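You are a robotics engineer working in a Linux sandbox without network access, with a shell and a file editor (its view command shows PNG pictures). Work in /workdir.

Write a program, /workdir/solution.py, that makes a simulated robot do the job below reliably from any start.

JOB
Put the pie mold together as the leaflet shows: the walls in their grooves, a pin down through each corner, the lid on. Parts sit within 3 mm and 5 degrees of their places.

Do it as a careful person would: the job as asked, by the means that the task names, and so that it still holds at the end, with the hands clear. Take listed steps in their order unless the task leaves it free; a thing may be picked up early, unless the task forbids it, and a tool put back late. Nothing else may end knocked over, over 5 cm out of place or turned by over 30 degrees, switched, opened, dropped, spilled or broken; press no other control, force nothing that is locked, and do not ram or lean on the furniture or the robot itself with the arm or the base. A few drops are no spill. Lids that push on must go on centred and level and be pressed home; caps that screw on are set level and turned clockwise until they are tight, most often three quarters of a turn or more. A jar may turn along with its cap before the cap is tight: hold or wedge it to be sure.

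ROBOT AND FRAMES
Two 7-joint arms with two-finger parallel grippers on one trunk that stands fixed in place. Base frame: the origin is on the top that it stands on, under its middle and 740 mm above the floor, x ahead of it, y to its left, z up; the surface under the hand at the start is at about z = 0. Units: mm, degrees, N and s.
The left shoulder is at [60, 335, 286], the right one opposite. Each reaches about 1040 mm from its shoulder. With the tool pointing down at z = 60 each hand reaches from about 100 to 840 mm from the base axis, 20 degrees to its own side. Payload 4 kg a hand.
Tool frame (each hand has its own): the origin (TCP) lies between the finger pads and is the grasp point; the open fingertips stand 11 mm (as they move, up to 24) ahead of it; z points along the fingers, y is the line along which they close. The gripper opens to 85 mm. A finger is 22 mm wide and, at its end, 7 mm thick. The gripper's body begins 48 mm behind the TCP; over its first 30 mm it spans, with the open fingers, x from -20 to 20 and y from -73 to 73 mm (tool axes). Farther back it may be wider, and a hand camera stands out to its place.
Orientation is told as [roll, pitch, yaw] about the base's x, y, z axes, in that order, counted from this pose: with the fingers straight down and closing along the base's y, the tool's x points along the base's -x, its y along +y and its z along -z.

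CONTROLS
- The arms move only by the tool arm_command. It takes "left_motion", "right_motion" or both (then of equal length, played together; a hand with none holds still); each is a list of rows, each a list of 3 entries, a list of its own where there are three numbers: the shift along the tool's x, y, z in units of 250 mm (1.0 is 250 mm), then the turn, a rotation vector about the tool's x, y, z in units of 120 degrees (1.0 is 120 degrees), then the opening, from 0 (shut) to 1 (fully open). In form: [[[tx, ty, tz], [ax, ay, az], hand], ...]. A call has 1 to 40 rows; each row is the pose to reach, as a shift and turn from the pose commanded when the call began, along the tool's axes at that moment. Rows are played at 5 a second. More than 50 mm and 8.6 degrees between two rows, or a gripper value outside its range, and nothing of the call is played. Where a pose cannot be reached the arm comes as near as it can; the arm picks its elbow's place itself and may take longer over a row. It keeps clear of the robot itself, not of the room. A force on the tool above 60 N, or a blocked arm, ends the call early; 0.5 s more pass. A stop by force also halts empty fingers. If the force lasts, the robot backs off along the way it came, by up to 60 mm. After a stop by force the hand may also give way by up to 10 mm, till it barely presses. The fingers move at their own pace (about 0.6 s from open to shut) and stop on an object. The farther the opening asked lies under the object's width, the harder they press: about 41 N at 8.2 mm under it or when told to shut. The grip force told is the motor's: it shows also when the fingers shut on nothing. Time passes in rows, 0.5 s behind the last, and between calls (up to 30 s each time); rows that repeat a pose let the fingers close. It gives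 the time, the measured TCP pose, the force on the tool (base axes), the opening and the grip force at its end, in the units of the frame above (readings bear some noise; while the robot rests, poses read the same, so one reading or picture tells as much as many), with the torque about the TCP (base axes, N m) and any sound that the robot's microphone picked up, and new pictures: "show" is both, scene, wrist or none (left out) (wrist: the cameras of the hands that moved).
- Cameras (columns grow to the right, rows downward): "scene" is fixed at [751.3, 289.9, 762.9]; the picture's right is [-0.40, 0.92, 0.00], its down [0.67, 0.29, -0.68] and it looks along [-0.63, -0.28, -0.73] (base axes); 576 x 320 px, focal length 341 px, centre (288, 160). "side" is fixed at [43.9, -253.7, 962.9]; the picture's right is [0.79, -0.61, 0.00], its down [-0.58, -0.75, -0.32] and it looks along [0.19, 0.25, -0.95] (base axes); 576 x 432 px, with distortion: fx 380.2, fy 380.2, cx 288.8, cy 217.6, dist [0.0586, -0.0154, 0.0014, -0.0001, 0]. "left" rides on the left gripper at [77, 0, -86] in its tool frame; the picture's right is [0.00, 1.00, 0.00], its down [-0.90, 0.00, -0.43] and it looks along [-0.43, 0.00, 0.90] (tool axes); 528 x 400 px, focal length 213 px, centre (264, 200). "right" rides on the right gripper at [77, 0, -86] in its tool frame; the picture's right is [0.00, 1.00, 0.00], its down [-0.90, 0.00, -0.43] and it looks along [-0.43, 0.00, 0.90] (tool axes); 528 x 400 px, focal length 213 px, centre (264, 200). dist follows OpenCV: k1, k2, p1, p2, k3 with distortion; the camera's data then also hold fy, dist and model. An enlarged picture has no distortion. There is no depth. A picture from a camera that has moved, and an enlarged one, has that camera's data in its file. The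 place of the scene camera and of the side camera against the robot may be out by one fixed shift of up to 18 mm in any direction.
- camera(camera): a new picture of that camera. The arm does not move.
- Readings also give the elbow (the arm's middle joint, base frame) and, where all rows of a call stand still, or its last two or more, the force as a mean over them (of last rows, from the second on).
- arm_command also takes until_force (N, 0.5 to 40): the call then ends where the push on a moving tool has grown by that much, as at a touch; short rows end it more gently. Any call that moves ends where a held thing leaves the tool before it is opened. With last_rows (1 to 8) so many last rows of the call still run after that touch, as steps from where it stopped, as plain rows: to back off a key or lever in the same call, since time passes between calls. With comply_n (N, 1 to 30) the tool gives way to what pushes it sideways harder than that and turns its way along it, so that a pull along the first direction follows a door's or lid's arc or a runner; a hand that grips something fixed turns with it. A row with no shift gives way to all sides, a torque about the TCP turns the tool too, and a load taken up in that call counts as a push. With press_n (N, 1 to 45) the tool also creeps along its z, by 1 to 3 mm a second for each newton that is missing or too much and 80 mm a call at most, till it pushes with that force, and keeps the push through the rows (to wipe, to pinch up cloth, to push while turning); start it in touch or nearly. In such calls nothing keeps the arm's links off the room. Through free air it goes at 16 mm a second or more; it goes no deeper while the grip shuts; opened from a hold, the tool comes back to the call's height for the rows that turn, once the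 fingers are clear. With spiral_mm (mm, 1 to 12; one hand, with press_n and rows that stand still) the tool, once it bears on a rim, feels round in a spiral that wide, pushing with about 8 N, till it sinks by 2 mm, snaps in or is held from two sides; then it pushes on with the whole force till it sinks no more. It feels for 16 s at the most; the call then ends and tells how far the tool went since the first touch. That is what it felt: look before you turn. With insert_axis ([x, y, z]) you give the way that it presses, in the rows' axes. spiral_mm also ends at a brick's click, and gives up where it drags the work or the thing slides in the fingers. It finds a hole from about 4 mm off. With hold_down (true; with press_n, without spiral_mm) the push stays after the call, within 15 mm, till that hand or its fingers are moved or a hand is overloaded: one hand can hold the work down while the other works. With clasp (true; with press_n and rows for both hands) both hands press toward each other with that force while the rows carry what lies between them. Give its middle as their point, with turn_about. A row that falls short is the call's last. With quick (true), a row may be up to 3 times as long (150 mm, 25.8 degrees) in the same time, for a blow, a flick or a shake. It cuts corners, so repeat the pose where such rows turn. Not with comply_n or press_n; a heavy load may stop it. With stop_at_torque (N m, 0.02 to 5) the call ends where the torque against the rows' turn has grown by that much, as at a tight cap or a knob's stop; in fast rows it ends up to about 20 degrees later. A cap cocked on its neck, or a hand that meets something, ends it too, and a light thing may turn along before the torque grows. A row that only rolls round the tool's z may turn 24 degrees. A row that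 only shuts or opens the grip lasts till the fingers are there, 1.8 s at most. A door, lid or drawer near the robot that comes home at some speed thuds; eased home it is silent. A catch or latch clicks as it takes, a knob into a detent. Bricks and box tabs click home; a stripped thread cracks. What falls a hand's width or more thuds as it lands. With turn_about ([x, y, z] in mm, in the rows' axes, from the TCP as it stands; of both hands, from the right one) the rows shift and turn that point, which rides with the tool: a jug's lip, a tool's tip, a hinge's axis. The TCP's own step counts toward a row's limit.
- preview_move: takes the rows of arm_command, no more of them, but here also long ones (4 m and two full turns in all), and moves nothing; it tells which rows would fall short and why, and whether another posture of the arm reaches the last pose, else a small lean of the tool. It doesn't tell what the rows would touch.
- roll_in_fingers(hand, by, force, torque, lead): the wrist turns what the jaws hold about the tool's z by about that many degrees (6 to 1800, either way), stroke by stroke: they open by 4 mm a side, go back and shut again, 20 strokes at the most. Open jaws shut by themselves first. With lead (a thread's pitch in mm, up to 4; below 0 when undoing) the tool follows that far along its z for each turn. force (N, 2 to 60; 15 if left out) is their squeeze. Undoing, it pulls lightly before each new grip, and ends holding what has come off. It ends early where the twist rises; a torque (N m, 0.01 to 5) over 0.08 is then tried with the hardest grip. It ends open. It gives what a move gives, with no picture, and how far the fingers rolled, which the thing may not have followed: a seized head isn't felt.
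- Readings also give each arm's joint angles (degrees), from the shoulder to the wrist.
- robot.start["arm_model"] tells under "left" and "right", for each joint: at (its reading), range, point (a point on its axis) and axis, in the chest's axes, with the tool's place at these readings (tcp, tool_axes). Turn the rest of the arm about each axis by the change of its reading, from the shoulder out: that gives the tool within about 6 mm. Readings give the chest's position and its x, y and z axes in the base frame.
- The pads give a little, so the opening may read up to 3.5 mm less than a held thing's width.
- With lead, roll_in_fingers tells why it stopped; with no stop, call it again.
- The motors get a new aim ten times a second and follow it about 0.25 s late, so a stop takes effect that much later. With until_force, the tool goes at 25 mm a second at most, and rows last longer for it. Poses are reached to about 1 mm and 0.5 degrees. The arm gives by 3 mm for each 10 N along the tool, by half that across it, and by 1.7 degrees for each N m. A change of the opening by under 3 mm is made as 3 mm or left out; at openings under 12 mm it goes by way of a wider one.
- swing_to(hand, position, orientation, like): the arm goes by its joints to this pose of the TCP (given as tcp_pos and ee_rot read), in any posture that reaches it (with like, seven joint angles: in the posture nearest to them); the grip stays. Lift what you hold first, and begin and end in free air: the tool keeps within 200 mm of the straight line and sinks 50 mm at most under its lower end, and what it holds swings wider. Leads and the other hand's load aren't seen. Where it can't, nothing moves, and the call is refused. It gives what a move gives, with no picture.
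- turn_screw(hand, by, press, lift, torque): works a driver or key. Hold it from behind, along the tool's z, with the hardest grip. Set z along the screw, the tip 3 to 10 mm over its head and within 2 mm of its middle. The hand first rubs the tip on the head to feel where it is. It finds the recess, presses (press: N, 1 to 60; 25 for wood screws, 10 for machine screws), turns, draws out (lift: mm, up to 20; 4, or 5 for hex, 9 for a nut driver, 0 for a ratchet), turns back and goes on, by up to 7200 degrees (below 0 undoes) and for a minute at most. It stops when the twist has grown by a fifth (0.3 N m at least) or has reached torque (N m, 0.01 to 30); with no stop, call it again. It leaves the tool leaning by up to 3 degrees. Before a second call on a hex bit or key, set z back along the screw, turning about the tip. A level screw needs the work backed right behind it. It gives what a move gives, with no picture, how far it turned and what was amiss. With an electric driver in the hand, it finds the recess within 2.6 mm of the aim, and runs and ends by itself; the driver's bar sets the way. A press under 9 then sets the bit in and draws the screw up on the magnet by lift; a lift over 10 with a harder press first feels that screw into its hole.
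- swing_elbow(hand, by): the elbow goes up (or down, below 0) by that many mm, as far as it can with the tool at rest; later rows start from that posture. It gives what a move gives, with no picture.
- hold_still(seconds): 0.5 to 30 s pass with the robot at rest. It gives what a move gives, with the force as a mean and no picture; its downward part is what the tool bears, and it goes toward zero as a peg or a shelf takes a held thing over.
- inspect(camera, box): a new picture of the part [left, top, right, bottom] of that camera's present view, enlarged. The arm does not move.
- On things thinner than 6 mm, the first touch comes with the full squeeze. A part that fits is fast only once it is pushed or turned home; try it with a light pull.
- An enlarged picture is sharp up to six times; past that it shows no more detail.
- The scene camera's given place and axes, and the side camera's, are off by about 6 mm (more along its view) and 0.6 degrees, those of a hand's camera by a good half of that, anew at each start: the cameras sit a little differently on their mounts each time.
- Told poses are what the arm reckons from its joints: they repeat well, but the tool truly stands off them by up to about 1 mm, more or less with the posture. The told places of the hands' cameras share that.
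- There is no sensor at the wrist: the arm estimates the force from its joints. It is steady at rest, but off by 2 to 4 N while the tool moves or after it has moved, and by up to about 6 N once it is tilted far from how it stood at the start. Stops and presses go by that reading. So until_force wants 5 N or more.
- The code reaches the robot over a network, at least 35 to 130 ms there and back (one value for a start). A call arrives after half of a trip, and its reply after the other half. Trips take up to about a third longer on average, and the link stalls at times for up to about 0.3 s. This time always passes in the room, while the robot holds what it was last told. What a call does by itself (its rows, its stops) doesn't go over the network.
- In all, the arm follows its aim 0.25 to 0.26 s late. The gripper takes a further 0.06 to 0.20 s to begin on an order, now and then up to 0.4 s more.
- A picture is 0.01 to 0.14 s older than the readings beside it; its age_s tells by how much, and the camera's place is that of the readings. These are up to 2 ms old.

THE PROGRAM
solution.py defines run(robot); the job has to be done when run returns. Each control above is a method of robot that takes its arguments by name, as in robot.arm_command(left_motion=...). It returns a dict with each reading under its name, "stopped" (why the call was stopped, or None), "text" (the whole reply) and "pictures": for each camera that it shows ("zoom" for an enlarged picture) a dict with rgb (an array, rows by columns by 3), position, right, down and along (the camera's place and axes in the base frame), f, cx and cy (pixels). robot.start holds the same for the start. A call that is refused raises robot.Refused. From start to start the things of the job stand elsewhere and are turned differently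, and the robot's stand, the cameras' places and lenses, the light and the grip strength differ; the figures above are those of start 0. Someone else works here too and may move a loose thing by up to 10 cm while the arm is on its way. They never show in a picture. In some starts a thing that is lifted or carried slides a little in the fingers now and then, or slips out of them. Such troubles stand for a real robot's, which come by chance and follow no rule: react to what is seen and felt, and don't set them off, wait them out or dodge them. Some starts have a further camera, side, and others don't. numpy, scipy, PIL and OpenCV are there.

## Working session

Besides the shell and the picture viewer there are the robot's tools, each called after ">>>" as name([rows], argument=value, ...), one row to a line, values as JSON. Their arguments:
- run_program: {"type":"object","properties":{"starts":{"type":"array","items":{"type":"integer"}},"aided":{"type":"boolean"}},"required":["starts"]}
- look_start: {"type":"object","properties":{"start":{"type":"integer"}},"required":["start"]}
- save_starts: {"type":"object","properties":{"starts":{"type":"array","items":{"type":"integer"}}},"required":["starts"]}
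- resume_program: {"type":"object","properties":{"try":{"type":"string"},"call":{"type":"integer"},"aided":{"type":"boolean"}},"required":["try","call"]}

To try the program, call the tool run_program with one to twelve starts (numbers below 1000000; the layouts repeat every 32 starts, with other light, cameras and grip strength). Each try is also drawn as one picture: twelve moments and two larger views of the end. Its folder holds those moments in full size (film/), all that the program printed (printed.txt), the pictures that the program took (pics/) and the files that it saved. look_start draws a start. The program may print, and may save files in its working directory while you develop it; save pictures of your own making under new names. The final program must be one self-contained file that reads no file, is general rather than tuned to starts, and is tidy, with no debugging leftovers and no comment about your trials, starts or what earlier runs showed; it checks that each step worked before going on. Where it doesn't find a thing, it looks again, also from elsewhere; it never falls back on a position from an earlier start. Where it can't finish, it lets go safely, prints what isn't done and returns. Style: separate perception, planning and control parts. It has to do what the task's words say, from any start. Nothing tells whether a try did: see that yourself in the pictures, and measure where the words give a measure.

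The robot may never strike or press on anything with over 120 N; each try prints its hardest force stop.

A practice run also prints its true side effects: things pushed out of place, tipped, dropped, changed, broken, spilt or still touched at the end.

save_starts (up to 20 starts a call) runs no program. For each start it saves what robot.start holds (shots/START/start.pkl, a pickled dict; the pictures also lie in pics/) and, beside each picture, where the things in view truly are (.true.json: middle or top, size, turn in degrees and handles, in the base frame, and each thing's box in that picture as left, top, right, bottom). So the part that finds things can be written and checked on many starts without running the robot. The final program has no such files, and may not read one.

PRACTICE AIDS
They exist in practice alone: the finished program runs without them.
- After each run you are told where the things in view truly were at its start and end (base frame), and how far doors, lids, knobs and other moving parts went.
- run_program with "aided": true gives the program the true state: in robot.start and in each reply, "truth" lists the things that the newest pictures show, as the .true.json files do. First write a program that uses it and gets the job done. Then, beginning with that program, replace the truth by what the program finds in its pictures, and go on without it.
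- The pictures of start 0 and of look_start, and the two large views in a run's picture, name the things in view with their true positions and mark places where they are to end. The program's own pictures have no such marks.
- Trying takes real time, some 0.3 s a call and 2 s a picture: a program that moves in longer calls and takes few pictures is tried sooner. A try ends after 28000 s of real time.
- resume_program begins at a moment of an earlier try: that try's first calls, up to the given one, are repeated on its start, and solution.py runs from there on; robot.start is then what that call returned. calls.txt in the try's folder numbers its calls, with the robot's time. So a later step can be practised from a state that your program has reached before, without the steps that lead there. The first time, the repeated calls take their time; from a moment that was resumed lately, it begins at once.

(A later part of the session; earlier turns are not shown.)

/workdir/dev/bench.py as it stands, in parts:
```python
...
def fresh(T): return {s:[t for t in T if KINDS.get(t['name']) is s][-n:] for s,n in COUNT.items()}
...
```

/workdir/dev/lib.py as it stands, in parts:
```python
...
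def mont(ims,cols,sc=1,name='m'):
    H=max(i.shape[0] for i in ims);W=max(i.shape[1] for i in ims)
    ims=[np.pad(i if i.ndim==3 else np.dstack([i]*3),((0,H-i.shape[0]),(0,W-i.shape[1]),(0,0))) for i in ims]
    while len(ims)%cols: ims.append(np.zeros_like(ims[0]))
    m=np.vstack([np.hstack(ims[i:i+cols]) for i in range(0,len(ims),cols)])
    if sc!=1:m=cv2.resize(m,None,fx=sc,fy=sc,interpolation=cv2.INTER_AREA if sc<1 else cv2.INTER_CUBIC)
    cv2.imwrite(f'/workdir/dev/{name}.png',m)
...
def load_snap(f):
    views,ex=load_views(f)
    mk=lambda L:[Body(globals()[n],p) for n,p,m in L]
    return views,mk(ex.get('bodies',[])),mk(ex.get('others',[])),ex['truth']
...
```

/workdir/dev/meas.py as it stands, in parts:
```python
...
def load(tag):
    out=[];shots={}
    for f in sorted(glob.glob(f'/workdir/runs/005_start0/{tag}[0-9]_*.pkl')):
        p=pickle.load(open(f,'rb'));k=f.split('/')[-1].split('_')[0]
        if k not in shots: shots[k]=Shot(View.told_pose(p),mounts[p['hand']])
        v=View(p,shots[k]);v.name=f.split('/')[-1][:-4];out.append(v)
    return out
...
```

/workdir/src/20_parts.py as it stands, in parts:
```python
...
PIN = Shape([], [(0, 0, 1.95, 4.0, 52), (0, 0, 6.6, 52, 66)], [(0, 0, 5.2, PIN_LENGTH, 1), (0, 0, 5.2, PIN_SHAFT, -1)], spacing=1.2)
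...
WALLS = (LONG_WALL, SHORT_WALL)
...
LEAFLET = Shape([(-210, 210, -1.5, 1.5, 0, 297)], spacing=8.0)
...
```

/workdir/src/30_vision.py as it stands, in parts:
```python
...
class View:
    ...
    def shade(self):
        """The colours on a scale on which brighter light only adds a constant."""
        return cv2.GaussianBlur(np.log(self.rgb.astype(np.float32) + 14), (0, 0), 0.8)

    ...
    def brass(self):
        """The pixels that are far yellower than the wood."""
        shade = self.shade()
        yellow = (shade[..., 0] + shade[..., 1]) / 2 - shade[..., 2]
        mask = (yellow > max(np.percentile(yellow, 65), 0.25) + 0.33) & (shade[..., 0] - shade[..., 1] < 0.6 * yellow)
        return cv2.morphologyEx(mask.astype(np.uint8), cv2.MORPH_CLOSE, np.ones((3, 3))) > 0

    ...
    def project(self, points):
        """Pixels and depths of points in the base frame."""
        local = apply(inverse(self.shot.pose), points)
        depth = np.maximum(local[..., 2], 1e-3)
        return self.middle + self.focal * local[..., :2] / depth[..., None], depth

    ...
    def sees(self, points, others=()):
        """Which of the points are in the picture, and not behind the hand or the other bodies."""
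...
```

```bash
cd /workdir; cat dev/t_search.py dev/bench.py; cat dev/x_move.py dev/x_target.py dev/x_drop.py; cat src/90_dev.py; cat dev/lib.py
```

```text
exec(open('/workdir/dev/bench.py').read().split("if __name__")[0])
log=lambda *a:None
from multiprocessing import Pool
def one(f):
    t0=time.process_time()
    views,B,_,T=load_snap(f);F=fresh(T);res=[]
    t=Table([np.array([60,330,0.]),np.array([60,-330,0.])])
    for b in B:
        if b.shape is LEAFLET: t.leaflet=b
        elif b.shape is BASE: t.base=b
    if not t.base: return f,res,0
    rest={s:list(F[s]) for s in NAMES}
    for pl in PLACES:
        g=Body(pl.shape,t.goal(pl))
        near=[x for x in rest[pl.shape] if np.linalg.norm(g.centre-x['centre'])<6 and x['tilt']<8]
        if near and pl.shape is not LID and all(e in t.placed for e in pl.footing): t.placed[pl]=g;rest[pl.shape].remove(near[0])
    for shape in (LID,PIN,LONG_WALL,SHORT_WALL):
        n=t.missing(shape)
        if not n: continue
        tr=[x for x in rest[shape] if x['centre'][2]<100];unknown=len(tr)<n
        found=search(shape,views,TABLE_REGION,t.bodies(),n+(shape is PIN),[Body(LID,t.goal(PLACES[-1]))])
        if 'tipped' in search.__code__.co_varnames and shape is not PIN and sum(b.match>LEAST_MATCH[shape] for b in found)<n:
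            found=search(shape,views,TABLE_REGION,t.bodies(),n+1,tipped=True)
        for rank,b in enumerate(found):
            near=[x for x in tr if np.linalg.norm(b.centre-x['centre'])<14]
            if near:
                tr.remove(near[0]);t.loose.append(b);x=near[0]
                res.append(('true',TAG[shape],b.match,rank<n,np.linalg.norm(b.centre-x['centre']),b.lean,x['tilt'],b.centre.round()))
            else: res.append(('unknown' if unknown else 'phantom',TAG[shape],b.match,rank<n,0,b.lean,0,b.centre.round()))
        res+=[('miss',TAG[shape],0,False,0,0,x['tilt'],np.array(x['centre'])) for x in tr]
        for pin in t.loose if shape is PIN else ():
            if pin.shape is PIN and pin.lean<10 and abs(pin.pose[2,3]-BOARD_TOP)<3: t.sockets.append(Body(SOCKET,pose(apply(pin.pose,SOCKET_DEPTH*Z)-SOCKET_DEPTH*Z)))
    return f,res,time.process_time()-t0
def report(R):
    A=[(f[14:-11],*r) for f,res,_ in R for r in res]
    print('cases',len(R),'cpu %.1f'%np.mean([r[2] for r in R]))
    for k in ('lid','pin','long','short'):
        tr=[a for a in A if a[1]=='true' and a[2]==k];ph=[a for a in A if a[1]=='phantom' and a[2]==k]
        for nm,sel in (('upright',[a for a in tr if a[7]<45]),('lying',[a for a in tr if a[7]>=45])):
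            if sel: print(k,nm,len(sel),'match',np.percentile([a[3] for a in sel],[0,5,50]).round(2),'err',np.percentile([a[5] for a in sel],[50,95,100]).round(1),'outranked',sum(not a[4] for a in sel),'lean off',sum(abs(a[6]-a[7])>7 for a in sel))
        print(k,'phantoms',len(ph),np.percentile([a[3] for a in ph] or [0],[50,90,100]).round(2))
    lim={'lid':LEAST_MATCH[LID],'pin':LEAST_MATCH[PIN],'long':LEAST_MATCH[LONG_WALL],'short':LEAST_MATCH[SHORT_WALL]}
    for a in A:
        if a[1]=='miss' or (a[1]=='true' and (a[3]<lim[a[2]] or not a[4])) or (a[1] in('phantom','unknown') and a[3]>lim[a[2]] and a[4]): print(' ',a[0],a[1],a[2],'%.2f'%a[3],'lean %.0f t%d'%(a[6],a[7]),a[8])
if __name__=='__main__':
    fs=pickle.load(open('/workdir/dev/cases.pkl','rb'))
    fs=[f for f in fs if '/021_' not in f]
    if len(sys.argv)>2: fs=[f for f in fs if re.search(sys.argv[2],f)]
    R=Pool(2).map(one,fs,1);pickle.dump(R,open('/workdir/dev/bench_%s.pkl'%sys.argv[1],'wb'));report(R)
exec(open('/workdir/dev/lib.py').read())
COUNT={BASE:1,LONG_WALL:2,SHORT_WALL:2,LID:1,PIN:4}
def fresh(T): return {s:[t for t in T if KINDS.get(t['name']) is s][-n:] for s,n in COUNT.items()}
def cases():
    out=[];seen=set()
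    for f in sorted(glob.glob('/workdir/runs/02[1-9]_*/*_survey.pkl')+glob.glob('/workdir/runs/03*/*_survey.pkl')):
        ex=pickle.load(open(f,'rb'))['extra'];F=fresh(ex['truth'])
        if not ex['truth']: continue
        key=(f.split('/')[3],tuple(sorted(tuple(np.round(np.array(t['centre'])/10).astype(int)) for s in F for t in F[s])))
        if key in seen: continue
        seen.add(key);out.append((f,F,ex))
    return out
if __name__=='__main__':
    seen=set()
    C=cases();print(len(C));pickle.dump([c[0] for c in C],open('/workdir/dev/cases.pkl','wb'))
    for f,F,ex in C:
        B=[Body(globals()[n],p) for n,p,m in ex['bodies']]
        for s in F:
            for t in F[s]:
                c=np.array(t['centre']);k=(f.split('/')[3],s,tuple(np.round(c/10)))
                if k in seen: continue
                seen.add(k)
                d=min([np.linalg.norm(b.centre-c) for b in B if b.shape is s],default=999)
                odd=t['tilt']>7 and not (s in WALLS and 78<t['tilt']<100 and c[2]<9)
                if (odd and '/00' not in f[-16:]) or d>7: print(f[14:-11],TAG[s],c.round(),t['tilt'],'base d=%.0f'%np.linalg.norm(c[:2]-F[BASE][0]['centre'][:2]),'MISS %.0f'%d if d>7 else '')
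MOVE=dict(rng=None,n=0,most=3)
def _moved(job,bodies,p,tag):
    if MOVE['rng'] is None: MOVE['rng']=np.random.default_rng([7,int(job.robot.start['pictures']['left']['rgb'].astype(int).sum())])
    r=MOVE['rng']
    if MOVE['n']<MOVE['most'] and r.random()<p:
        MOVE['n']+=1
        axis=bodies[0].pose[:3,0]*[1,1,0]
        way=unit(axis)*r.choice([-1,1]) if r.random()<0.4 and np.linalg.norm(axis)>.5 else turn(Z,r.uniform(0,360))[:,0]
        tw=np.array([*(way*r.choice([8,14,22,35,60,100])),0,0,r.choice([0,0,8,-20])]);pivot=bodies[0].centre
        for b in bodies: b.pose=twisted_about(b.pose,tw,pivot)
        log('MOVED',tag,TAG[bodies[0].shape],tw);print('MOVED',tag,TAG[bodies[0].shape],tw.round())
_pick=Job.pick
def _pick2(self,arm,part,grasp,views):
    _moved(self,[part],0.15,'pick');return _pick(self,arm,part,grasp,views)
Job.pick=_pick2
_examine=Job.examine
def _examine2(self,arm,part):
    if part in self.table.loose: _moved(self,[part],0.12,'examine')
    return _examine(self,arm,part)
Job.examine=_examine2
_deliver=Job.deliver
def _deliver2(self,arm):
    _moved(self,self.table.mold,0.25,'deliver');return _deliver(self,arm)
Job.deliver=_deliver2
TARGET=dict(rng=None,pin=None,lid=None)
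def _let_fall(job,arm,offset,bottom):
    goals=[pose(apply(job.table.base.pose,[*offset,0])*[1,1,0]+bottom*Z,turn(Z,heading(job.table.base.pose[:3,0])+y)) for y in (range(0,360,30) if arm.load.shape is PIN else (0,180,25,205,-25,155))]
    if arm.load.shape is LID and TARGET['rng'].random()<.5: goals=goals[2:]
    i=plan_delivery(arm,goals,job.room())
    if i is None: return
    job.travel(arm,goals[i]@inverse(arm.load.pose))
    log('DROP',TAG[arm.load.shape],offset);print('DROP',TAG[arm.load.shape],np.round(offset))
    arm.set_grip(arm.grasp.width+14);arm.load=None
    raise Setback('let fall')
_deliver0=Job.deliver
def _deliver3(self,arm):
    if TARGET['rng'] is None:
        r=TARGET['rng']=np.random.default_rng([3,int(self.robot.start['pictures']['left']['rgb'].astype(int).sum())])
        TARGET.update(pin=r.integers(4,7) if r.random()<0.4 else None,lid=r.random()<0.8)
    r=TARGET['rng']
    if arm.load.shape is PIN and TARGET['pin']==len(self.table.placed):
        TARGET['pin']=None;_let_fall(self,arm,r.uniform(-1,1,2)*[60,25],110)
    if arm.load.shape is LID and TARGET['lid'] and len(self.table.placed)==8:
        TARGET['lid']=False;_let_fall(self,arm,r.uniform(-1,1,2)*[80,70],110)
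    return _deliver0(self,arm)
Job.deliver=_deliver3
DROP_P={LONG_WALL:0.35,SHORT_WALL:0.35,PIN:0.45,LID:0.6}
DROP=dict(rng=None,n=0,left=None,salt=1,most=5,far=0.5)
_grip=Job.grip
def _grip2(self,arm,part,grasp):
    _grip(self,arm,part,grasp)
    if DROP['rng'] is None: DROP['rng']=np.random.default_rng([DROP['salt'],int(abs(self.robot.start['pictures']['left']['rgb'].astype(int).sum()))])
    r=DROP['rng'];DROP['left']=None
    if DROP['n']<DROP['most'] and r.random()<DROP_P[part.shape]:
        DROP['left']=r.uniform(25,150) if r.random()>DROP['far'] else r.uniform(150,400)
Job.grip=_grip2
_follow=Arm.follow
def _follow2(self,path,touching=False,**options):
    if self.load and DROP['left'] is not None and not touching and path:
        pts=np.array([p[:3,3] for p in [self.aim,*path]]);cum=np.cumsum(np.linalg.norm(np.diff(pts,axis=0),axis=1))
        k=int(np.searchsorted(cum,DROP['left']))
        if k<len(path) and k<36 and gap(self.aim,path[min(k+2,len(path)-1)])[1]<170:
            rows=self.rows((path+[path[-1]]*3)[:k+3])
            for row in rows[k:]: row[2]=min(1.0,(self.grasp.width+12)/85)
            self.reading=self.robot.arm_command(**{self.name+'_motion':rows},show='none')
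            self.aim=self.pose;DROP['left']=None;DROP['n']+=1
            log('DROP',TAG[self.load.shape],self.name,self.pose[:3,3])
            print('DROP',TAG[self.load.shape],self.pose[:3,3].round())
            _follow(self,[self.aim]*4,True)
            return 'the held thing left the tool'
        DROP['left']-=cum[-1]
    return _follow(self,path,touching,**options)
Arm.follow=_follow2
import pickle, time
np.set_printoptions(suppress=True,precision=2,linewidth=200)
TAG={BASE:'base',LONG_WALL:'long',SHORT_WALL:'short',LID:'lid',PIN:'pin',LEAFLET:'leaf'}
TRUE={BASE:'pie mold base',LONG_WALL:'long mold wall',SHORT_WALL:'short mold wall',LID:'pie mold lid',PIN:'corner pin',LEAFLET:'leaflet'}
DEV=dict(n=0,truth=[],calls=0,file=None,t0=time.process_time())
def dev_start(robot):
    for side in ('left','right'):
        if side not in robot.start['pictures']: robot.start['pictures'][side]=robot.camera(camera=side)['pictures'][side]
    DEV.update(n=0,truth=robot.start.get('truth') or [],calls=0,file=open('log.txt','w'))
    for name in ('arm_command','hold_still','swing_to','inspect','preview_move','swing_elbow','camera'):
        def wrap(f):
            def g(**k):
                r=f(**k);DEV['calls']+=1
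                for t in r.get('truth') or []:
                    same=[o for o in DEV['truth'] if o['name']==t['name']]
                    DEV['truth']=[o for o in DEV['truth'] if not(o['name']==t['name'] and np.linalg.norm(np.array(o['centre'])-t['centre'])<25)]+[t]
                return r
            return g
        try: setattr(robot,name,wrap(getattr(robot,name)))
        except Exception as e: print('wrap',e)
def log(*a):
    if DEV['file']: print('%4d %3.0f'%(DEV['calls'],time.process_time()-DEV['t0']),*a,file=DEV['file'],flush=True)
def descr(b):
    s='%s %.2f %s yaw=%.1f lean=%.1f'%(TAG[b.shape],b.match,np.round(b.centre,1),heading(b.pose[:3,0]),b.lean)
    ts=[t for t in DEV['truth'] if t['name']==TRUE[b.shape]]
    if ts and b.shape is not LEAFLET:
        t=min(ts,key=lambda t:np.linalg.norm(b.centre-t['centre']))
        dy=(heading(b.pose[:3,0])-t['yaw'])%360-180
        if b.shape in (BASE,LID): dy=(dy+90)%180-90
        s+=' <%s %.0f t%d>'%(np.round(b.centre-t['centre'],1),0 if b.shape is PIN else dy,t['tilt'])
    return s
def pack(views):
    shots=list(dict.fromkeys(v.shot for v in views))
    return dict(shots=[dict(told=s.pose,hand=[(b.pose,0,round(-2*b.shape.high[5][1])) for b in s.hand[:1]]) for s in shots],
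      views=[dict(png=cv2.imencode('.png',v.rgb)[1],f=v.focal,cx=v.middle[0]+.5,cy=v.middle[1]+.5,shot=shots.index(v.shot)) for v in views])
SHAPES={v:k for k,v in globals().items() if isinstance(v,Shape)}
def packb(bodies): return [(SHAPES.get(b.shape),b.pose,b.match) for b in bodies if b.shape in SHAPES]
def dump(name,views,job):
    DEV['n']+=1
    pickle.dump(dict(pack(views),extra=dict(truth=DEV['truth'],bodies=packb(job.table.bodies()))),open('%03d_%s.pkl'%(DEV['n'],name),'wb'))
    log('mounts',*[a.camera[:3,3] for a in job.arms])
def snap(name,views,bodies,others):
    DEV['n']+=1
    pickle.dump(dict(pack(views),extra=dict(truth=DEV['truth'],bodies=packb(bodies),others=packb([o for o in others if o not in bodies]))),open('%03d_%s.pkl'%(DEV['n'],name),'wb'))
    log('   snap',DEV['n'],name)

import io, base64, zlib
RESUME=None
class _P(pickle.Pickler):
    def persistent_id(self,o):
        if isinstance(o,Shape): return ('S',SHAPES[o])
        if isinstance(o,Place): return ('P',PLACES.index(o))
        if isinstance(o,type) and o.__name__ in ('Body','Grasp'): return ('S',o.__name__)
class _U(pickle.Unpickler):
    def persistent_load(self,p): return globals()[p[1]] if p[0]=='S' else PLACES[p[1]]
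def _flat(o):
    if isinstance(o,(Body,Grasp)): return ('OBJ',type(o).__name__,_flat(o.__dict__))
    if isinstance(o,dict): return {k:_flat(v) for k,v in o.items()}
    if isinstance(o,list): return [_flat(v) for v in o]
    return o
def _unflat(o):
    if isinstance(o,tuple) and len(o)==3 and isinstance(o[0],str) and o[0]=='OBJ':
        x=object.__new__(globals()[o[1]]);x.__dict__.update(_unflat(o[2]));return x
    if isinstance(o,dict): return {k:_unflat(v) for k,v in o.items()}
    if isinstance(o,list): return [_unflat(v) for v in o]
    return o
def keep(job):
    st=dict(table=job.table.__dict__,arms=[{k:v for k,v in a.__dict__.items() if k not in ('robot','chain')} for a in job.arms],calls=DEV['calls'],truth=DEV['truth'])
    for a in st['arms']: a['reading']={k:v for k,v in a['reading'].items() if k not in ('pictures','truth')}
    f=io.BytesIO();_P(f).dump(_flat(st))
    open('state_%04d.z'%DEV['calls'],'wb').write(zlib.compress(f.getvalue()))
def load_state(raw): return _unflat(_U(io.BytesIO(zlib.decompress(raw))).load())
def dev_restore(job):
    if not RESUME: return False
    st=load_state(base64.b64decode(RESUME))
    job.table.__dict__.update(st['table'])
    for a,s in zip(job.arms,st['arms']): a.__dict__.update(s)
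    DEV['calls']=st['calls']+2;DEV['truth']=st['truth']
    job.work();job.finish()
    return True
import os
os.environ['OMP_NUM_THREADS']='1';os.environ['OPENBLAS_NUM_THREADS']='1'
import pickle,glob,sys,re,time,json
for f in sorted(glob.glob('/workdir/src/[0-8]*.py')): exec(compile(open(f).read(),f,'exec'))
np.set_printoptions(suppress=True,precision=2,linewidth=170)
def load_views(f,cal=False):
    d=pickle.load(open(f,'rb'))
    shots=[Shot(s['told'],[Body(hand_shape(round(2*abs(h[1])) if len(h)==2 else h[2]),h[0]) for h in s['hand']]) for s in d['shots']]
    views=[View(dict(rgb=cv2.imdecode(v['png'],1),f=v['f'],cx=v['cx'],cy=v['cy']),shots[v['shot']]) for v in d['views']]
    if cal:
        for m in set(s['mount'] for s in d['shots']):
            own=[sh for sh,s in zip(shots,d['shots']) if s['mount']==m];Es=[]
            for sh in own[:3]:
                v=min((v for v in views if v.shot is sh),key=lambda v:v.focal);h=sh.hand;sh.hand=[]
                Es.append(twist_between(np.eye(4),camera_error([v],h[0].pose)));sh.hand=h
            for sh in own: sh.pose=sh.pose@twisted(np.eye(4),np.median(Es,0))
    return views,d['extra']
def draw(v,bodies,sc=1):
    im=cv2.resize(v.rgb[:,:,::-1],None,fx=sc,fy=sc,interpolation=cv2.INTER_CUBIC)
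    im=(255*(im/255.)**0.7).astype(np.uint8)
    for b in bodies:
        _,px,n,_,w=v.outline(b,bodies)
        for q,ww in zip((px+.5)*sc-.5,w): cv2.circle(im,tuple(np.round(q*8).astype(int)),6,(0,255,0) if ww>.7 else (255,0,255),-1,cv2.LINE_AA,3)
    return im
def mont(ims,cols,sc=1,name='m'):
    H=max(i.shape[0] for i in ims);W=max(i.shape[1] for i in ims)
    ims=[np.pad(i if i.ndim==3 else np.dstack([i]*3),((0,H-i.shape[0]),(0,W-i.shape[1]),(0,0))) for i in ims]
    while len(ims)%cols: ims.append(np.zeros_like(ims[0]))
    m=np.vstack([np.hstack(ims[i:i+cols]) for i in range(0,len(ims),cols)])
    if sc!=1:m=cv2.resize(m,None,fx=sc,fy=sc,interpolation=cv2.INTER_AREA if sc<1 else cv2.INTER_CUBIC)
    cv2.imwrite(f'/workdir/dev/{name}.png',m)
KINDS={'pie mold base':BASE,'long mold wall':LONG_WALL,'short mold wall':SHORT_WALL,'pie mold lid':LID,'corner pin':PIN,'leaflet':LEAFLET}
TAG={BASE:'base',LONG_WALL:'long',SHORT_WALL:'short',LID:'lid',PIN:'pin',LEAFLET:'leaf'}
SURVEYS=(2,3,5,7,9,12,17,18,19,25,28,31)
FIXED=[Body(ARM_FOOT,pose((60,330,0))),Body(ARM_FOOT,pose((60,-330,0))),Body(TRUNK,pose())]
def true_centre(t):
    c=np.array(t['centre'],float)
    if t['name']=='leaflet': c=c+turn(Z,t['yaw'])@[0,-19,0]
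    return c
def nearest_truth(T,b):
    ts=[t for t in T if KINDS.get(t['name']) is b.shape]
    if not ts: return None,999
    t=min(ts,key=lambda t:np.linalg.norm(true_centre(t)-b.centre))
    return t,np.linalg.norm(true_centre(t)-b.centre)
def descr(b):
    return '%s c=%s yaw=%.1f tilt=%.1f'%(TAG[b.shape],np.round(b.centre,1),heading(b.pose[:3,0]),angle_between(b.pose[:3,2],Z))
def log(*a): print(*a)
def snap(*a): pass
def load_snap(f):
    views,ex=load_views(f)
    mk=lambda L:[Body(globals()[n],p) for n,p,m in L]
    return views,mk(ex.get('bodies',[])),mk(ex.get('others',[])),ex['truth']
def draw(v,bodies,others=(),sc=1):
    im=cv2.resize(v.rgb[:,:,::-1],None,fx=sc,fy=sc,interpolation=cv2.INTER_CUBIC)
    im=(255*(im/255.)**0.7).astype(np.uint8)
    for b in bodies:
        _,px,n,_,w=v.outline(b,[*bodies,*others])
        for q,ww in zip((px+.5)*sc-.5,w): cv2.circle(im,tuple(np.round(q*8).astype(int)),6,(0,255,0) if ww>.7 else (255,0,255),-1,cv2.LINE_AA,3)
    return im
def rundir(s): return sorted(glob.glob(f'/workdir/runs/*_start{s}'))[-1] if str(s).isdigit() else '/workdir/runs/'+s
class FakeRobot:
    Refused=KeyError
    def __init__(s,n): s.start=pickle.load(open(f'/workdir/shots/{n}/start.pkl','rb'))
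def fake_job(n,dumpfile=None):
    job=Job(FakeRobot(n))
    if dumpfile:
        ex=pickle.load(open(dumpfile,'rb'))['extra'];t=job.table
        for nm,p,m in ex['bodies']:
            b=Body(globals()[nm],p);b.match=m
            if nm=='LEAFLET': t.leaflet=b
            elif nm=='BASE': t.base=b
            elif nm=='SOCKET': t.sockets.append(b)
            elif b.shape in NAMES:
                pl=[q for q in PLACES if q.shape is b.shape and gap(t.nearest_goal(q,b),b.pose)[0]<6]
                if pl: t.placed[pl[0]]=b
                else: t.loose.append(b)
    return job
def state_job(run,call):
    import types
    g=globals();sv={k:g[k] for k in ('log','snap','descr','TAG')}
    exec(open('/workdir/src/90_dev.py').read(),g);g.update(sv)
    d=rundir(run);job=Job(FakeRobot(int(d.split('start')[-1])%32))
    st=load_state(open(d+'/state_%04d.z'%call,'rb').read())
    job.table.__dict__.update(st['table'])
    for a,s in zip(job.arms,st['arms']): a.__dict__.update(s)
    return job,st['truth']
def dump(*a): pass
def keep(*a): pass
```

```bash
cd /workdir; cat > /tmp/a.py <<'E'
import pickle,numpy as np,glob
for f in sorted(glob.glob('/workdir/dev/bench_*.pkl')):
    R=pickle.load(open(f,'rb'));print(f,len(R))
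    for c,res,_ in R:
        for r in res:
            if r[1]=='pin' and (r[6]>20 or (r[0]=='true' and (r[4]>3 or abs(r[5]-r[6])>7 or r[2]<0.51)) or (r[0]!='true' and r[2]>0.44)): print('  ',c[14:-11],r[0],'%.2f'%r[2],r[3],'err %.1f lean %.0f t%d'%r[4:7],r[7])
E
python /tmp/a.py | tail -70; ls -la dev/bench_*
```

```text
/workdir/dev/bench_base.pkl 120
   023_start14/001 true 0.50 True err 1.0 lean 2 t2 [160. -29.  42.]
   023_start15/001 true 0.50 True err 0.9 lean 2 t2 [160. -29.  42.]
   024_start47/001 true 0.48 True err 10.9 lean 10 t2 [169. -29.  49.]
   024_start53/001 true 0.49 True err 6.0 lean 3 t2 [165. -77.  47.]
   024_start53/052 true 0.46 True err 5.3 lean 3 t2 [164. -77.  46.]
   025_start53/001 true 0.50 True err 7.0 lean 3 t2 [165. -78.  47.]
   025_start62/001 true 0.51 True err 1.8 lean 3 t2 [163. -29.  42.]
   026_start65/001 true 0.46 True err 11.4 lean 12 t2 [170. -28.  49.]
   026_start65/004 true 0.46 True err 9.7 lean 9 t2 [168. -28.  48.]
   026_start65/020 true 0.46 True err 10.0 lean 9 t2 [169. -29.  48.]
   026_start65/024 true 0.46 True err 9.9 lean 9 t2 [168. -28.  48.]
   026_start65/030 true 0.48 True err 9.6 lean 8 t2 [168. -28.  49.]
   026_start65/035 true 0.45 True err 8.5 lean 6 t2 [168. -26.  48.]
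   026_start65/049 true 0.48 True err 8.9 lean 7 t2 [168. -27.  48.]
   026_start68/037 true 0.58 True err 1.6 lean 87 t85 [268. -27.  13.]
   026_start68/051 true 0.57 True err 1.5 lean 86 t85 [268. -27.  13.]
   026_start68/055 true 0.57 True err 1.8 lean 86 t85 [268. -27.  14.]
   026_start68/059 true 0.58 True err 2.2 lean 88 t85 [268. -27.  14.]
   026_start69/001 true 0.46 True err 10.6 lean 11 t2 [170. -29.  47.]
   026_start69/018 true 0.46 True err 10.5 lean 12 t2 [170. -29.  47.]
   026_start69/046 true 0.45 True err 6.7 lean 8 t4 [165. -29.  45.]
   026_start69/063 true 0.45 True err 7.6 lean 9 t4 [166. -29.  46.]
   026_start70/063 true 0.79 True err 3.4 lean 1 t5 [284. 234.  42.]
   026_start70/068 true 0.80 True err 3.2 lean 1 t5 [284. 234.  42.]
   026_start70/071 true 0.80 True err 3.5 lean 1 t5 [284. 234.  42.]
   026_start78/001 true 0.50 True err 0.9 lean 2 t2 [160. -29.  42.]
   026_start78/011 true 0.50 True err 0.4 lean 1 t2 [161. -29.  42.]
   026_start78/030 true 0.50 True err 0.7 lean 1 t2 [160. -29.  42.]
   026_start79/001 true 0.49 True err 11.9 lean 12 t2 [170. -29.  50.]
   026_start79/004 true 0.50 True err 11.8 lean 12 t2 [170. -29.  50.]
   026_start79/040 true 0.56 True err 1.7 lean 88 t90 [278.  43.   8.]
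   026_start79/040 true 0.49 True err 11.0 lean 9 t2 [169. -29.  50.]
/workdir/dev/bench_hard.pkl 15
   026_start65/030 true 0.48 True err 9.6 lean 8 t2 [168. -28.  49.]
   026_start65/035 true 0.45 True err 8.5 lean 6 t2 [168. -26.  48.]
   026_start68/037 true 0.58 True err 1.6 lean 87 t85 [268. -27.  13.]
   026_start69/063 true 0.45 True err 7.6 lean 9 t4 [166. -29.  46.]
/workdir/dev/bench_new.pkl 120
   023_start14/001 true 0.50 True err 1.0 lean 2 t2 [160. -29.  42.]
   024_start47/001 true 0.48 True err 10.9 lean 11 t2 [169. -29.  49.]
   024_start53/052 phantom 0.50 True err 0.0 lean 0 t0 [235. -10.  56.]
   024_start53/052 true 0.50 False err 1.3 lean 2 t2 [160. -78.  42.]
   026_start65/001 true 0.46 True err 10.9 lean 11 t2 [170. -28.  49.]
   026_start65/004 phantom 0.49 True err 0.0 lean 6 t0 [225. -24.  70.]
   026_start65/004 true 0.46 False err 9.5 lean 9 t2 [168. -28.  48.]
   026_start65/020 true 0.46 True err 11.2 lean 12 t2 [170. -29.  49.]
   026_start65/024 true 0.46 True err 8.3 lean 6 t2 [167. -28.  48.]
   026_start65/030 true 0.46 True err 9.6 lean 9 t2 [168. -28.  48.]
   026_start65/035 true 0.48 True err 1.1 lean 2 t2 [161. -26.  42.]
   026_start65/049 true 0.48 True err 7.9 lean 6 t2 [168. -27.  47.]
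   026_start68/037 true 0.67 True err 5.4 lean 78 t85 [269. -29.   7.]
   026_start68/051 true 0.67 True err 1.4 lean 87 t85 [268. -27.  13.]
   026_start68/055 true 0.67 True err 5.8 lean 86 t85 [269. -29.   7.]
   026_start68/059 true 0.67 True err 3.9 lean 77 t85 [269. -28.   9.]
   026_start69/001 true 0.48 True err 11.7 lean 13 t2 [171. -29.  47.]
   026_start69/018 true 0.48 True err 10.8 lean 12 t2 [171. -29.  47.]
   026_start69/046 true 0.46 True err 8.2 lean 10 t4 [166. -29.  46.]
   026_start69/063 true 0.46 True err 7.0 lean 8 t4 [165. -29.  45.]
   026_start70/063 true 0.81 True err 3.4 lean 1 t5 [284. 234.  42.]
   026_start70/063 true 0.78 True err 3.1 lean 2 t5 [219. 236.  42.]
   026_start70/068 true 0.82 True err 3.1 lean 1 t5 [284. 234.  42.]
   026_start70/071 true 0.82 True err 3.5 lean 1 t5 [284. 234.  42.]
   026_start78/001 true 0.50 True err 0.9 lean 2 t2 [160. -29.  42.]
   026_start78/011 true 0.50 True err 0.4 lean 1 t2 [161. -29.  42.]
   026_start78/030 true 0.50 True err 0.7 lean 1 t2 [160. -29.  42.]
   026_start79/001 true 0.49 True err 1.1 lean 2 t2 [160. -29.  42.]
   026_start79/004 true 0.51 True err 0.9 lean 2 t2 [160. -29.  42.]
   026_start79/040 true 0.80 True err 1.3 lean 90 t90 [278.  43.   8.]
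   026_start79/040 true 0.49 True err 3.2 lean 3 t2 [161. -29.  45.]
-rw-r--r-- 1 agent agent 154137 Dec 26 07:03 dev/bench_base.pkl
-rw-r--r-- 1 agent agent   2389 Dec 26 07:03 dev/bench_base.txt
-rw-r--r-- 1 agent agent  18143 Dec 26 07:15 dev/bench_hard.pkl
-rw-r--r-- 1 agent agent 128840 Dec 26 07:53 dev/bench_new.pkl
-rw-r--r-- 1 agent agent   1693 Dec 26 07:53 dev/bench_new.txt
```

```bash
cd /workdir; cat > /tmp/a.py <<'E'
exec(open('/workdir/dev/lib.py').read())
views,B,_,T=load_snap('/workdir/runs/026_start65/004_survey.pkl')
print([(t['name'],np.round(t['centre'])) for t in T if 'pin' in t['name']])
ims=[]
for P in (np.array([160,-29,67.]),np.array([225,-24,95.])):
  for v in views:
    if v.sees(P[None])[0]:
        px,d=v.project(P[None]);x,y=px[0].round().astype(int);r=int(40*v.focal/d[0])
        a=np.pad(v.rgb[:,:,::-1],((r,r),(r,r),(0,0)))[y:y+2*r,x:x+2*r];m=np.pad(v.brass,r)[y:y+2*r,x:x+2*r]
        a=cv2.resize(a,(120,120),interpolation=cv2.INTER_CUBIC);m=cv2.resize(m.astype(np.uint8)*255,(120,120),interpolation=0)
        cv2.circle(a,(60,60),2,(0,0,255),-1);m=np.dstack([m]*3);cv2.circle(m,(60,60),2,(0,0,255),-1)
        cv2.putText(a,'%d'%list(dict.fromkeys(w.shot for w in views)).index(v.shot),(2,12),0,.5,(255,255,0))
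        ims.append(np.vstack([a,m]))
  while len(ims)%10: ims.append(np.zeros_like(ims[0]))
mont(ims,10)
E
python /tmp/a.py
```

```text
[('corner pin', array([176., 290.,  42.])), ('corner pin', array([241., 291.,  42.])), ('corner pin', array([161., -29.,  42.])), ('corner pin', array([226., -29.,  42.]))]
```

View /workdir/dev/m.png

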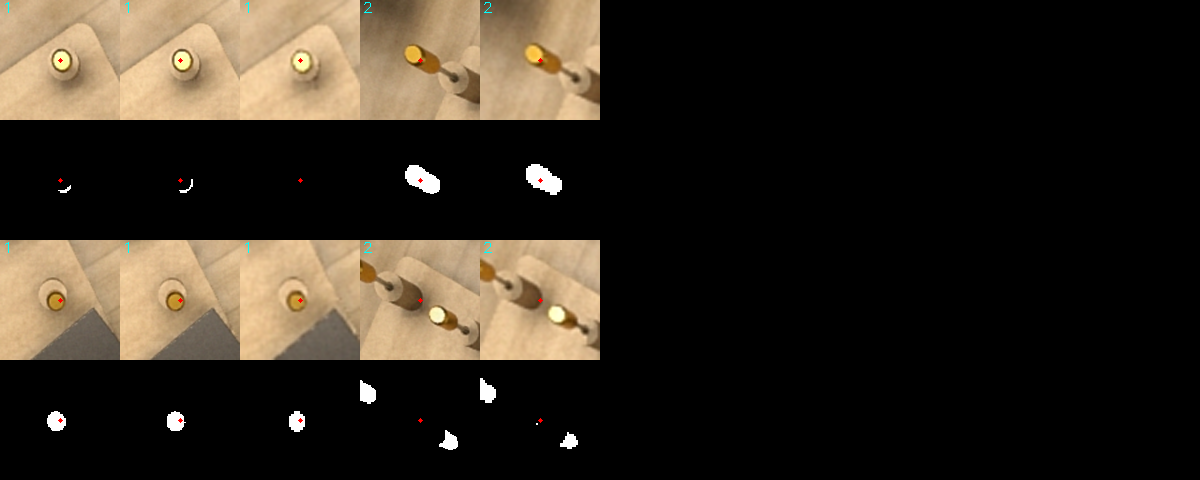

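```bash
cd /workdir; cat > /tmp/a.py <<'E'
exec(open('/workdir/dev/bench.py').read().split("if __name__")[0])
fs=[f for f in sorted(glob.glob('/workdir/runs/02[3-6]_*/001_survey.pkl'))]
rows=[];ims=[]
for f in fs:
    views,B,_,T=load_snap(f);F=fresh(T)
    for t in F[PIN]:
        P=np.array(t['centre'],float)+[0,0,34]
        for v in views:
            if v.focal>300 and v.sees(P[None],[b for b in B if b.shape in (LEAFLET,*WALLS)])[0]:
                px,d=v.project(P[None]);x,y=px[0].round().astype(int)
                s=v.shade();yel=(s[...,0]+s[...,1])/2-s[...,2]
                sl=np.s_[y-1:y+2,x-1:x+2]
                c=np.median(v.rgb[sl].reshape(-1,3),0);wood=np.median(v.rgb.reshape(-1,3),0)
                rows.append((v.brass[sl].mean(),*c,*wood))
                if v.brass[sl].mean()<.3 and len(ims)<60:
                    r=int(30*v.focal/d[0]);a=np.pad(v.rgb[:,:,::-1],((r,r),(r,r),(0,0)))[y:y+2*r,x:x+2*r]
                    a=cv2.resize(a,(100,100),interpolation=cv2.INTER_CUBIC);cv2.putText(a,'%d %d %d'%tuple(c),(0,10),0,.35,(255,0,0));ims.append(a)
R=np.array(rows);print(len(fs),len(R),(R[:,0]<.3).mean())
print(R[R[:,0]<.3][::4].round())
mont(ims,12)
E
python /tmp/a.py
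```

```text
44 982 0.23421588594704684
[[  0. 236. 243. 233. 178. 157. 127.]
 [  0. 251. 246. 221. 203. 168. 132.]
 [  0. 233. 232. 145. 154. 132.  99.]
 [  0. 255. 255. 254. 201. 159. 119.]
 [  0. 255. 245. 129. 190. 152. 113.]
 [  0. 242. 225. 131. 196. 154. 109.]
 [  0. 238. 217. 108. 195. 165. 124.]
 [  0. 237. 238. 154. 185. 165. 138.]
 [  0. 253. 255. 237. 196. 176. 139.]
 [  0. 237. 250. 206. 173. 153. 119.]
 [  0. 255. 255. 178. 184. 156. 116.]
 [  0. 243. 243. 209. 152. 123.  88.]
 [  0. 255. 248. 145. 168. 142. 111.]
 [  0. 255. 255. 255. 190. 158. 122.]
 [  0. 255. 255. 225. 200. 176. 146.]
 [  0. 254. 249. 144. 169. 141. 102.]
 [  0. 255. 253. 166. 169. 144. 114.]
 [  0. 255. 234. 124. 157. 128.  95.]
 [  0. 235. 220. 124. 148. 119.  85.]
 [  0. 233. 240. 228. 152. 135. 107.]
 [  0. 238. 239. 236. 183. 155. 120.]
 [  0. 236. 249. 202. 182. 166. 142.]
 [  0. 240. 233. 145. 168. 139. 103.]
 [  0. 255. 254. 211. 173. 144. 109.]
 [  0. 255. 255. 230. 164. 141. 108.]
 [  0. 254. 253. 213. 176. 142. 100.]
 [  0. 254. 255. 203. 166. 143. 103.]
 [  0. 247. 248. 203. 171. 142. 104.]
 [  0. 255. 255. 145. 206. 170. 129.]
 [  0. 255. 250. 131. 196. 163. 122.]
 [  0. 255. 255. 228. 172. 138. 100.]
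 [  0. 255. 254. 182. 180. 147. 106.]
 [  0. 215. 208. 153. 164. 127.  90.]
 [  0. 254. 254. 207. 202. 161. 117.]
 [  0. 248. 252. 196. 149. 126.  92.]
 [  0. 255. 255. 168. 180. 143.  99.]
 [  0. 243. 225. 124. 157. 126.  90.]
 [  0. 249. 255. 254. 160. 135. 101.]
 [  0. 216. 219. 154. 169. 144. 107.]
 [  0. 255. 240. 131. 201. 166. 121.]
 [  0. 240. 239. 237. 170. 140. 103.]
 [  0. 255. 255. 206. 188. 156. 117.]
 [  0. 227. 217. 118. 137. 116.  85.]
 [  0. 248. 254. 240. 168. 145. 109.]
 [  0. 255. 255. 249. 195. 167. 126.]
 [  0. 236. 229. 188. 144. 113.  77.]
 [  0. 254. 237. 123. 193. 160. 123.]
 [  0. 233. 217. 114. 141. 119.  85.]
 [  0. 255. 255. 226. 201. 174. 139.]
 [  0. 253. 242. 195. 197. 160. 123.]
 [  0. 230. 224. 224. 194. 160. 120.]
 [  0. 255. 255. 238. 213. 173. 120.]
 [  0. 255. 255. 173. 175. 149. 116.]
 [  0. 228. 226. 147. 154. 134. 105.]
 [  0. 255. 252. 241. 199. 165. 123.]
 [  0. 255. 254. 190. 165. 141. 107.]
 [  0. 255. 255. 167. 167. 141. 102.]
 [  0. 254. 244. 135. 158. 134. 101.]]
```

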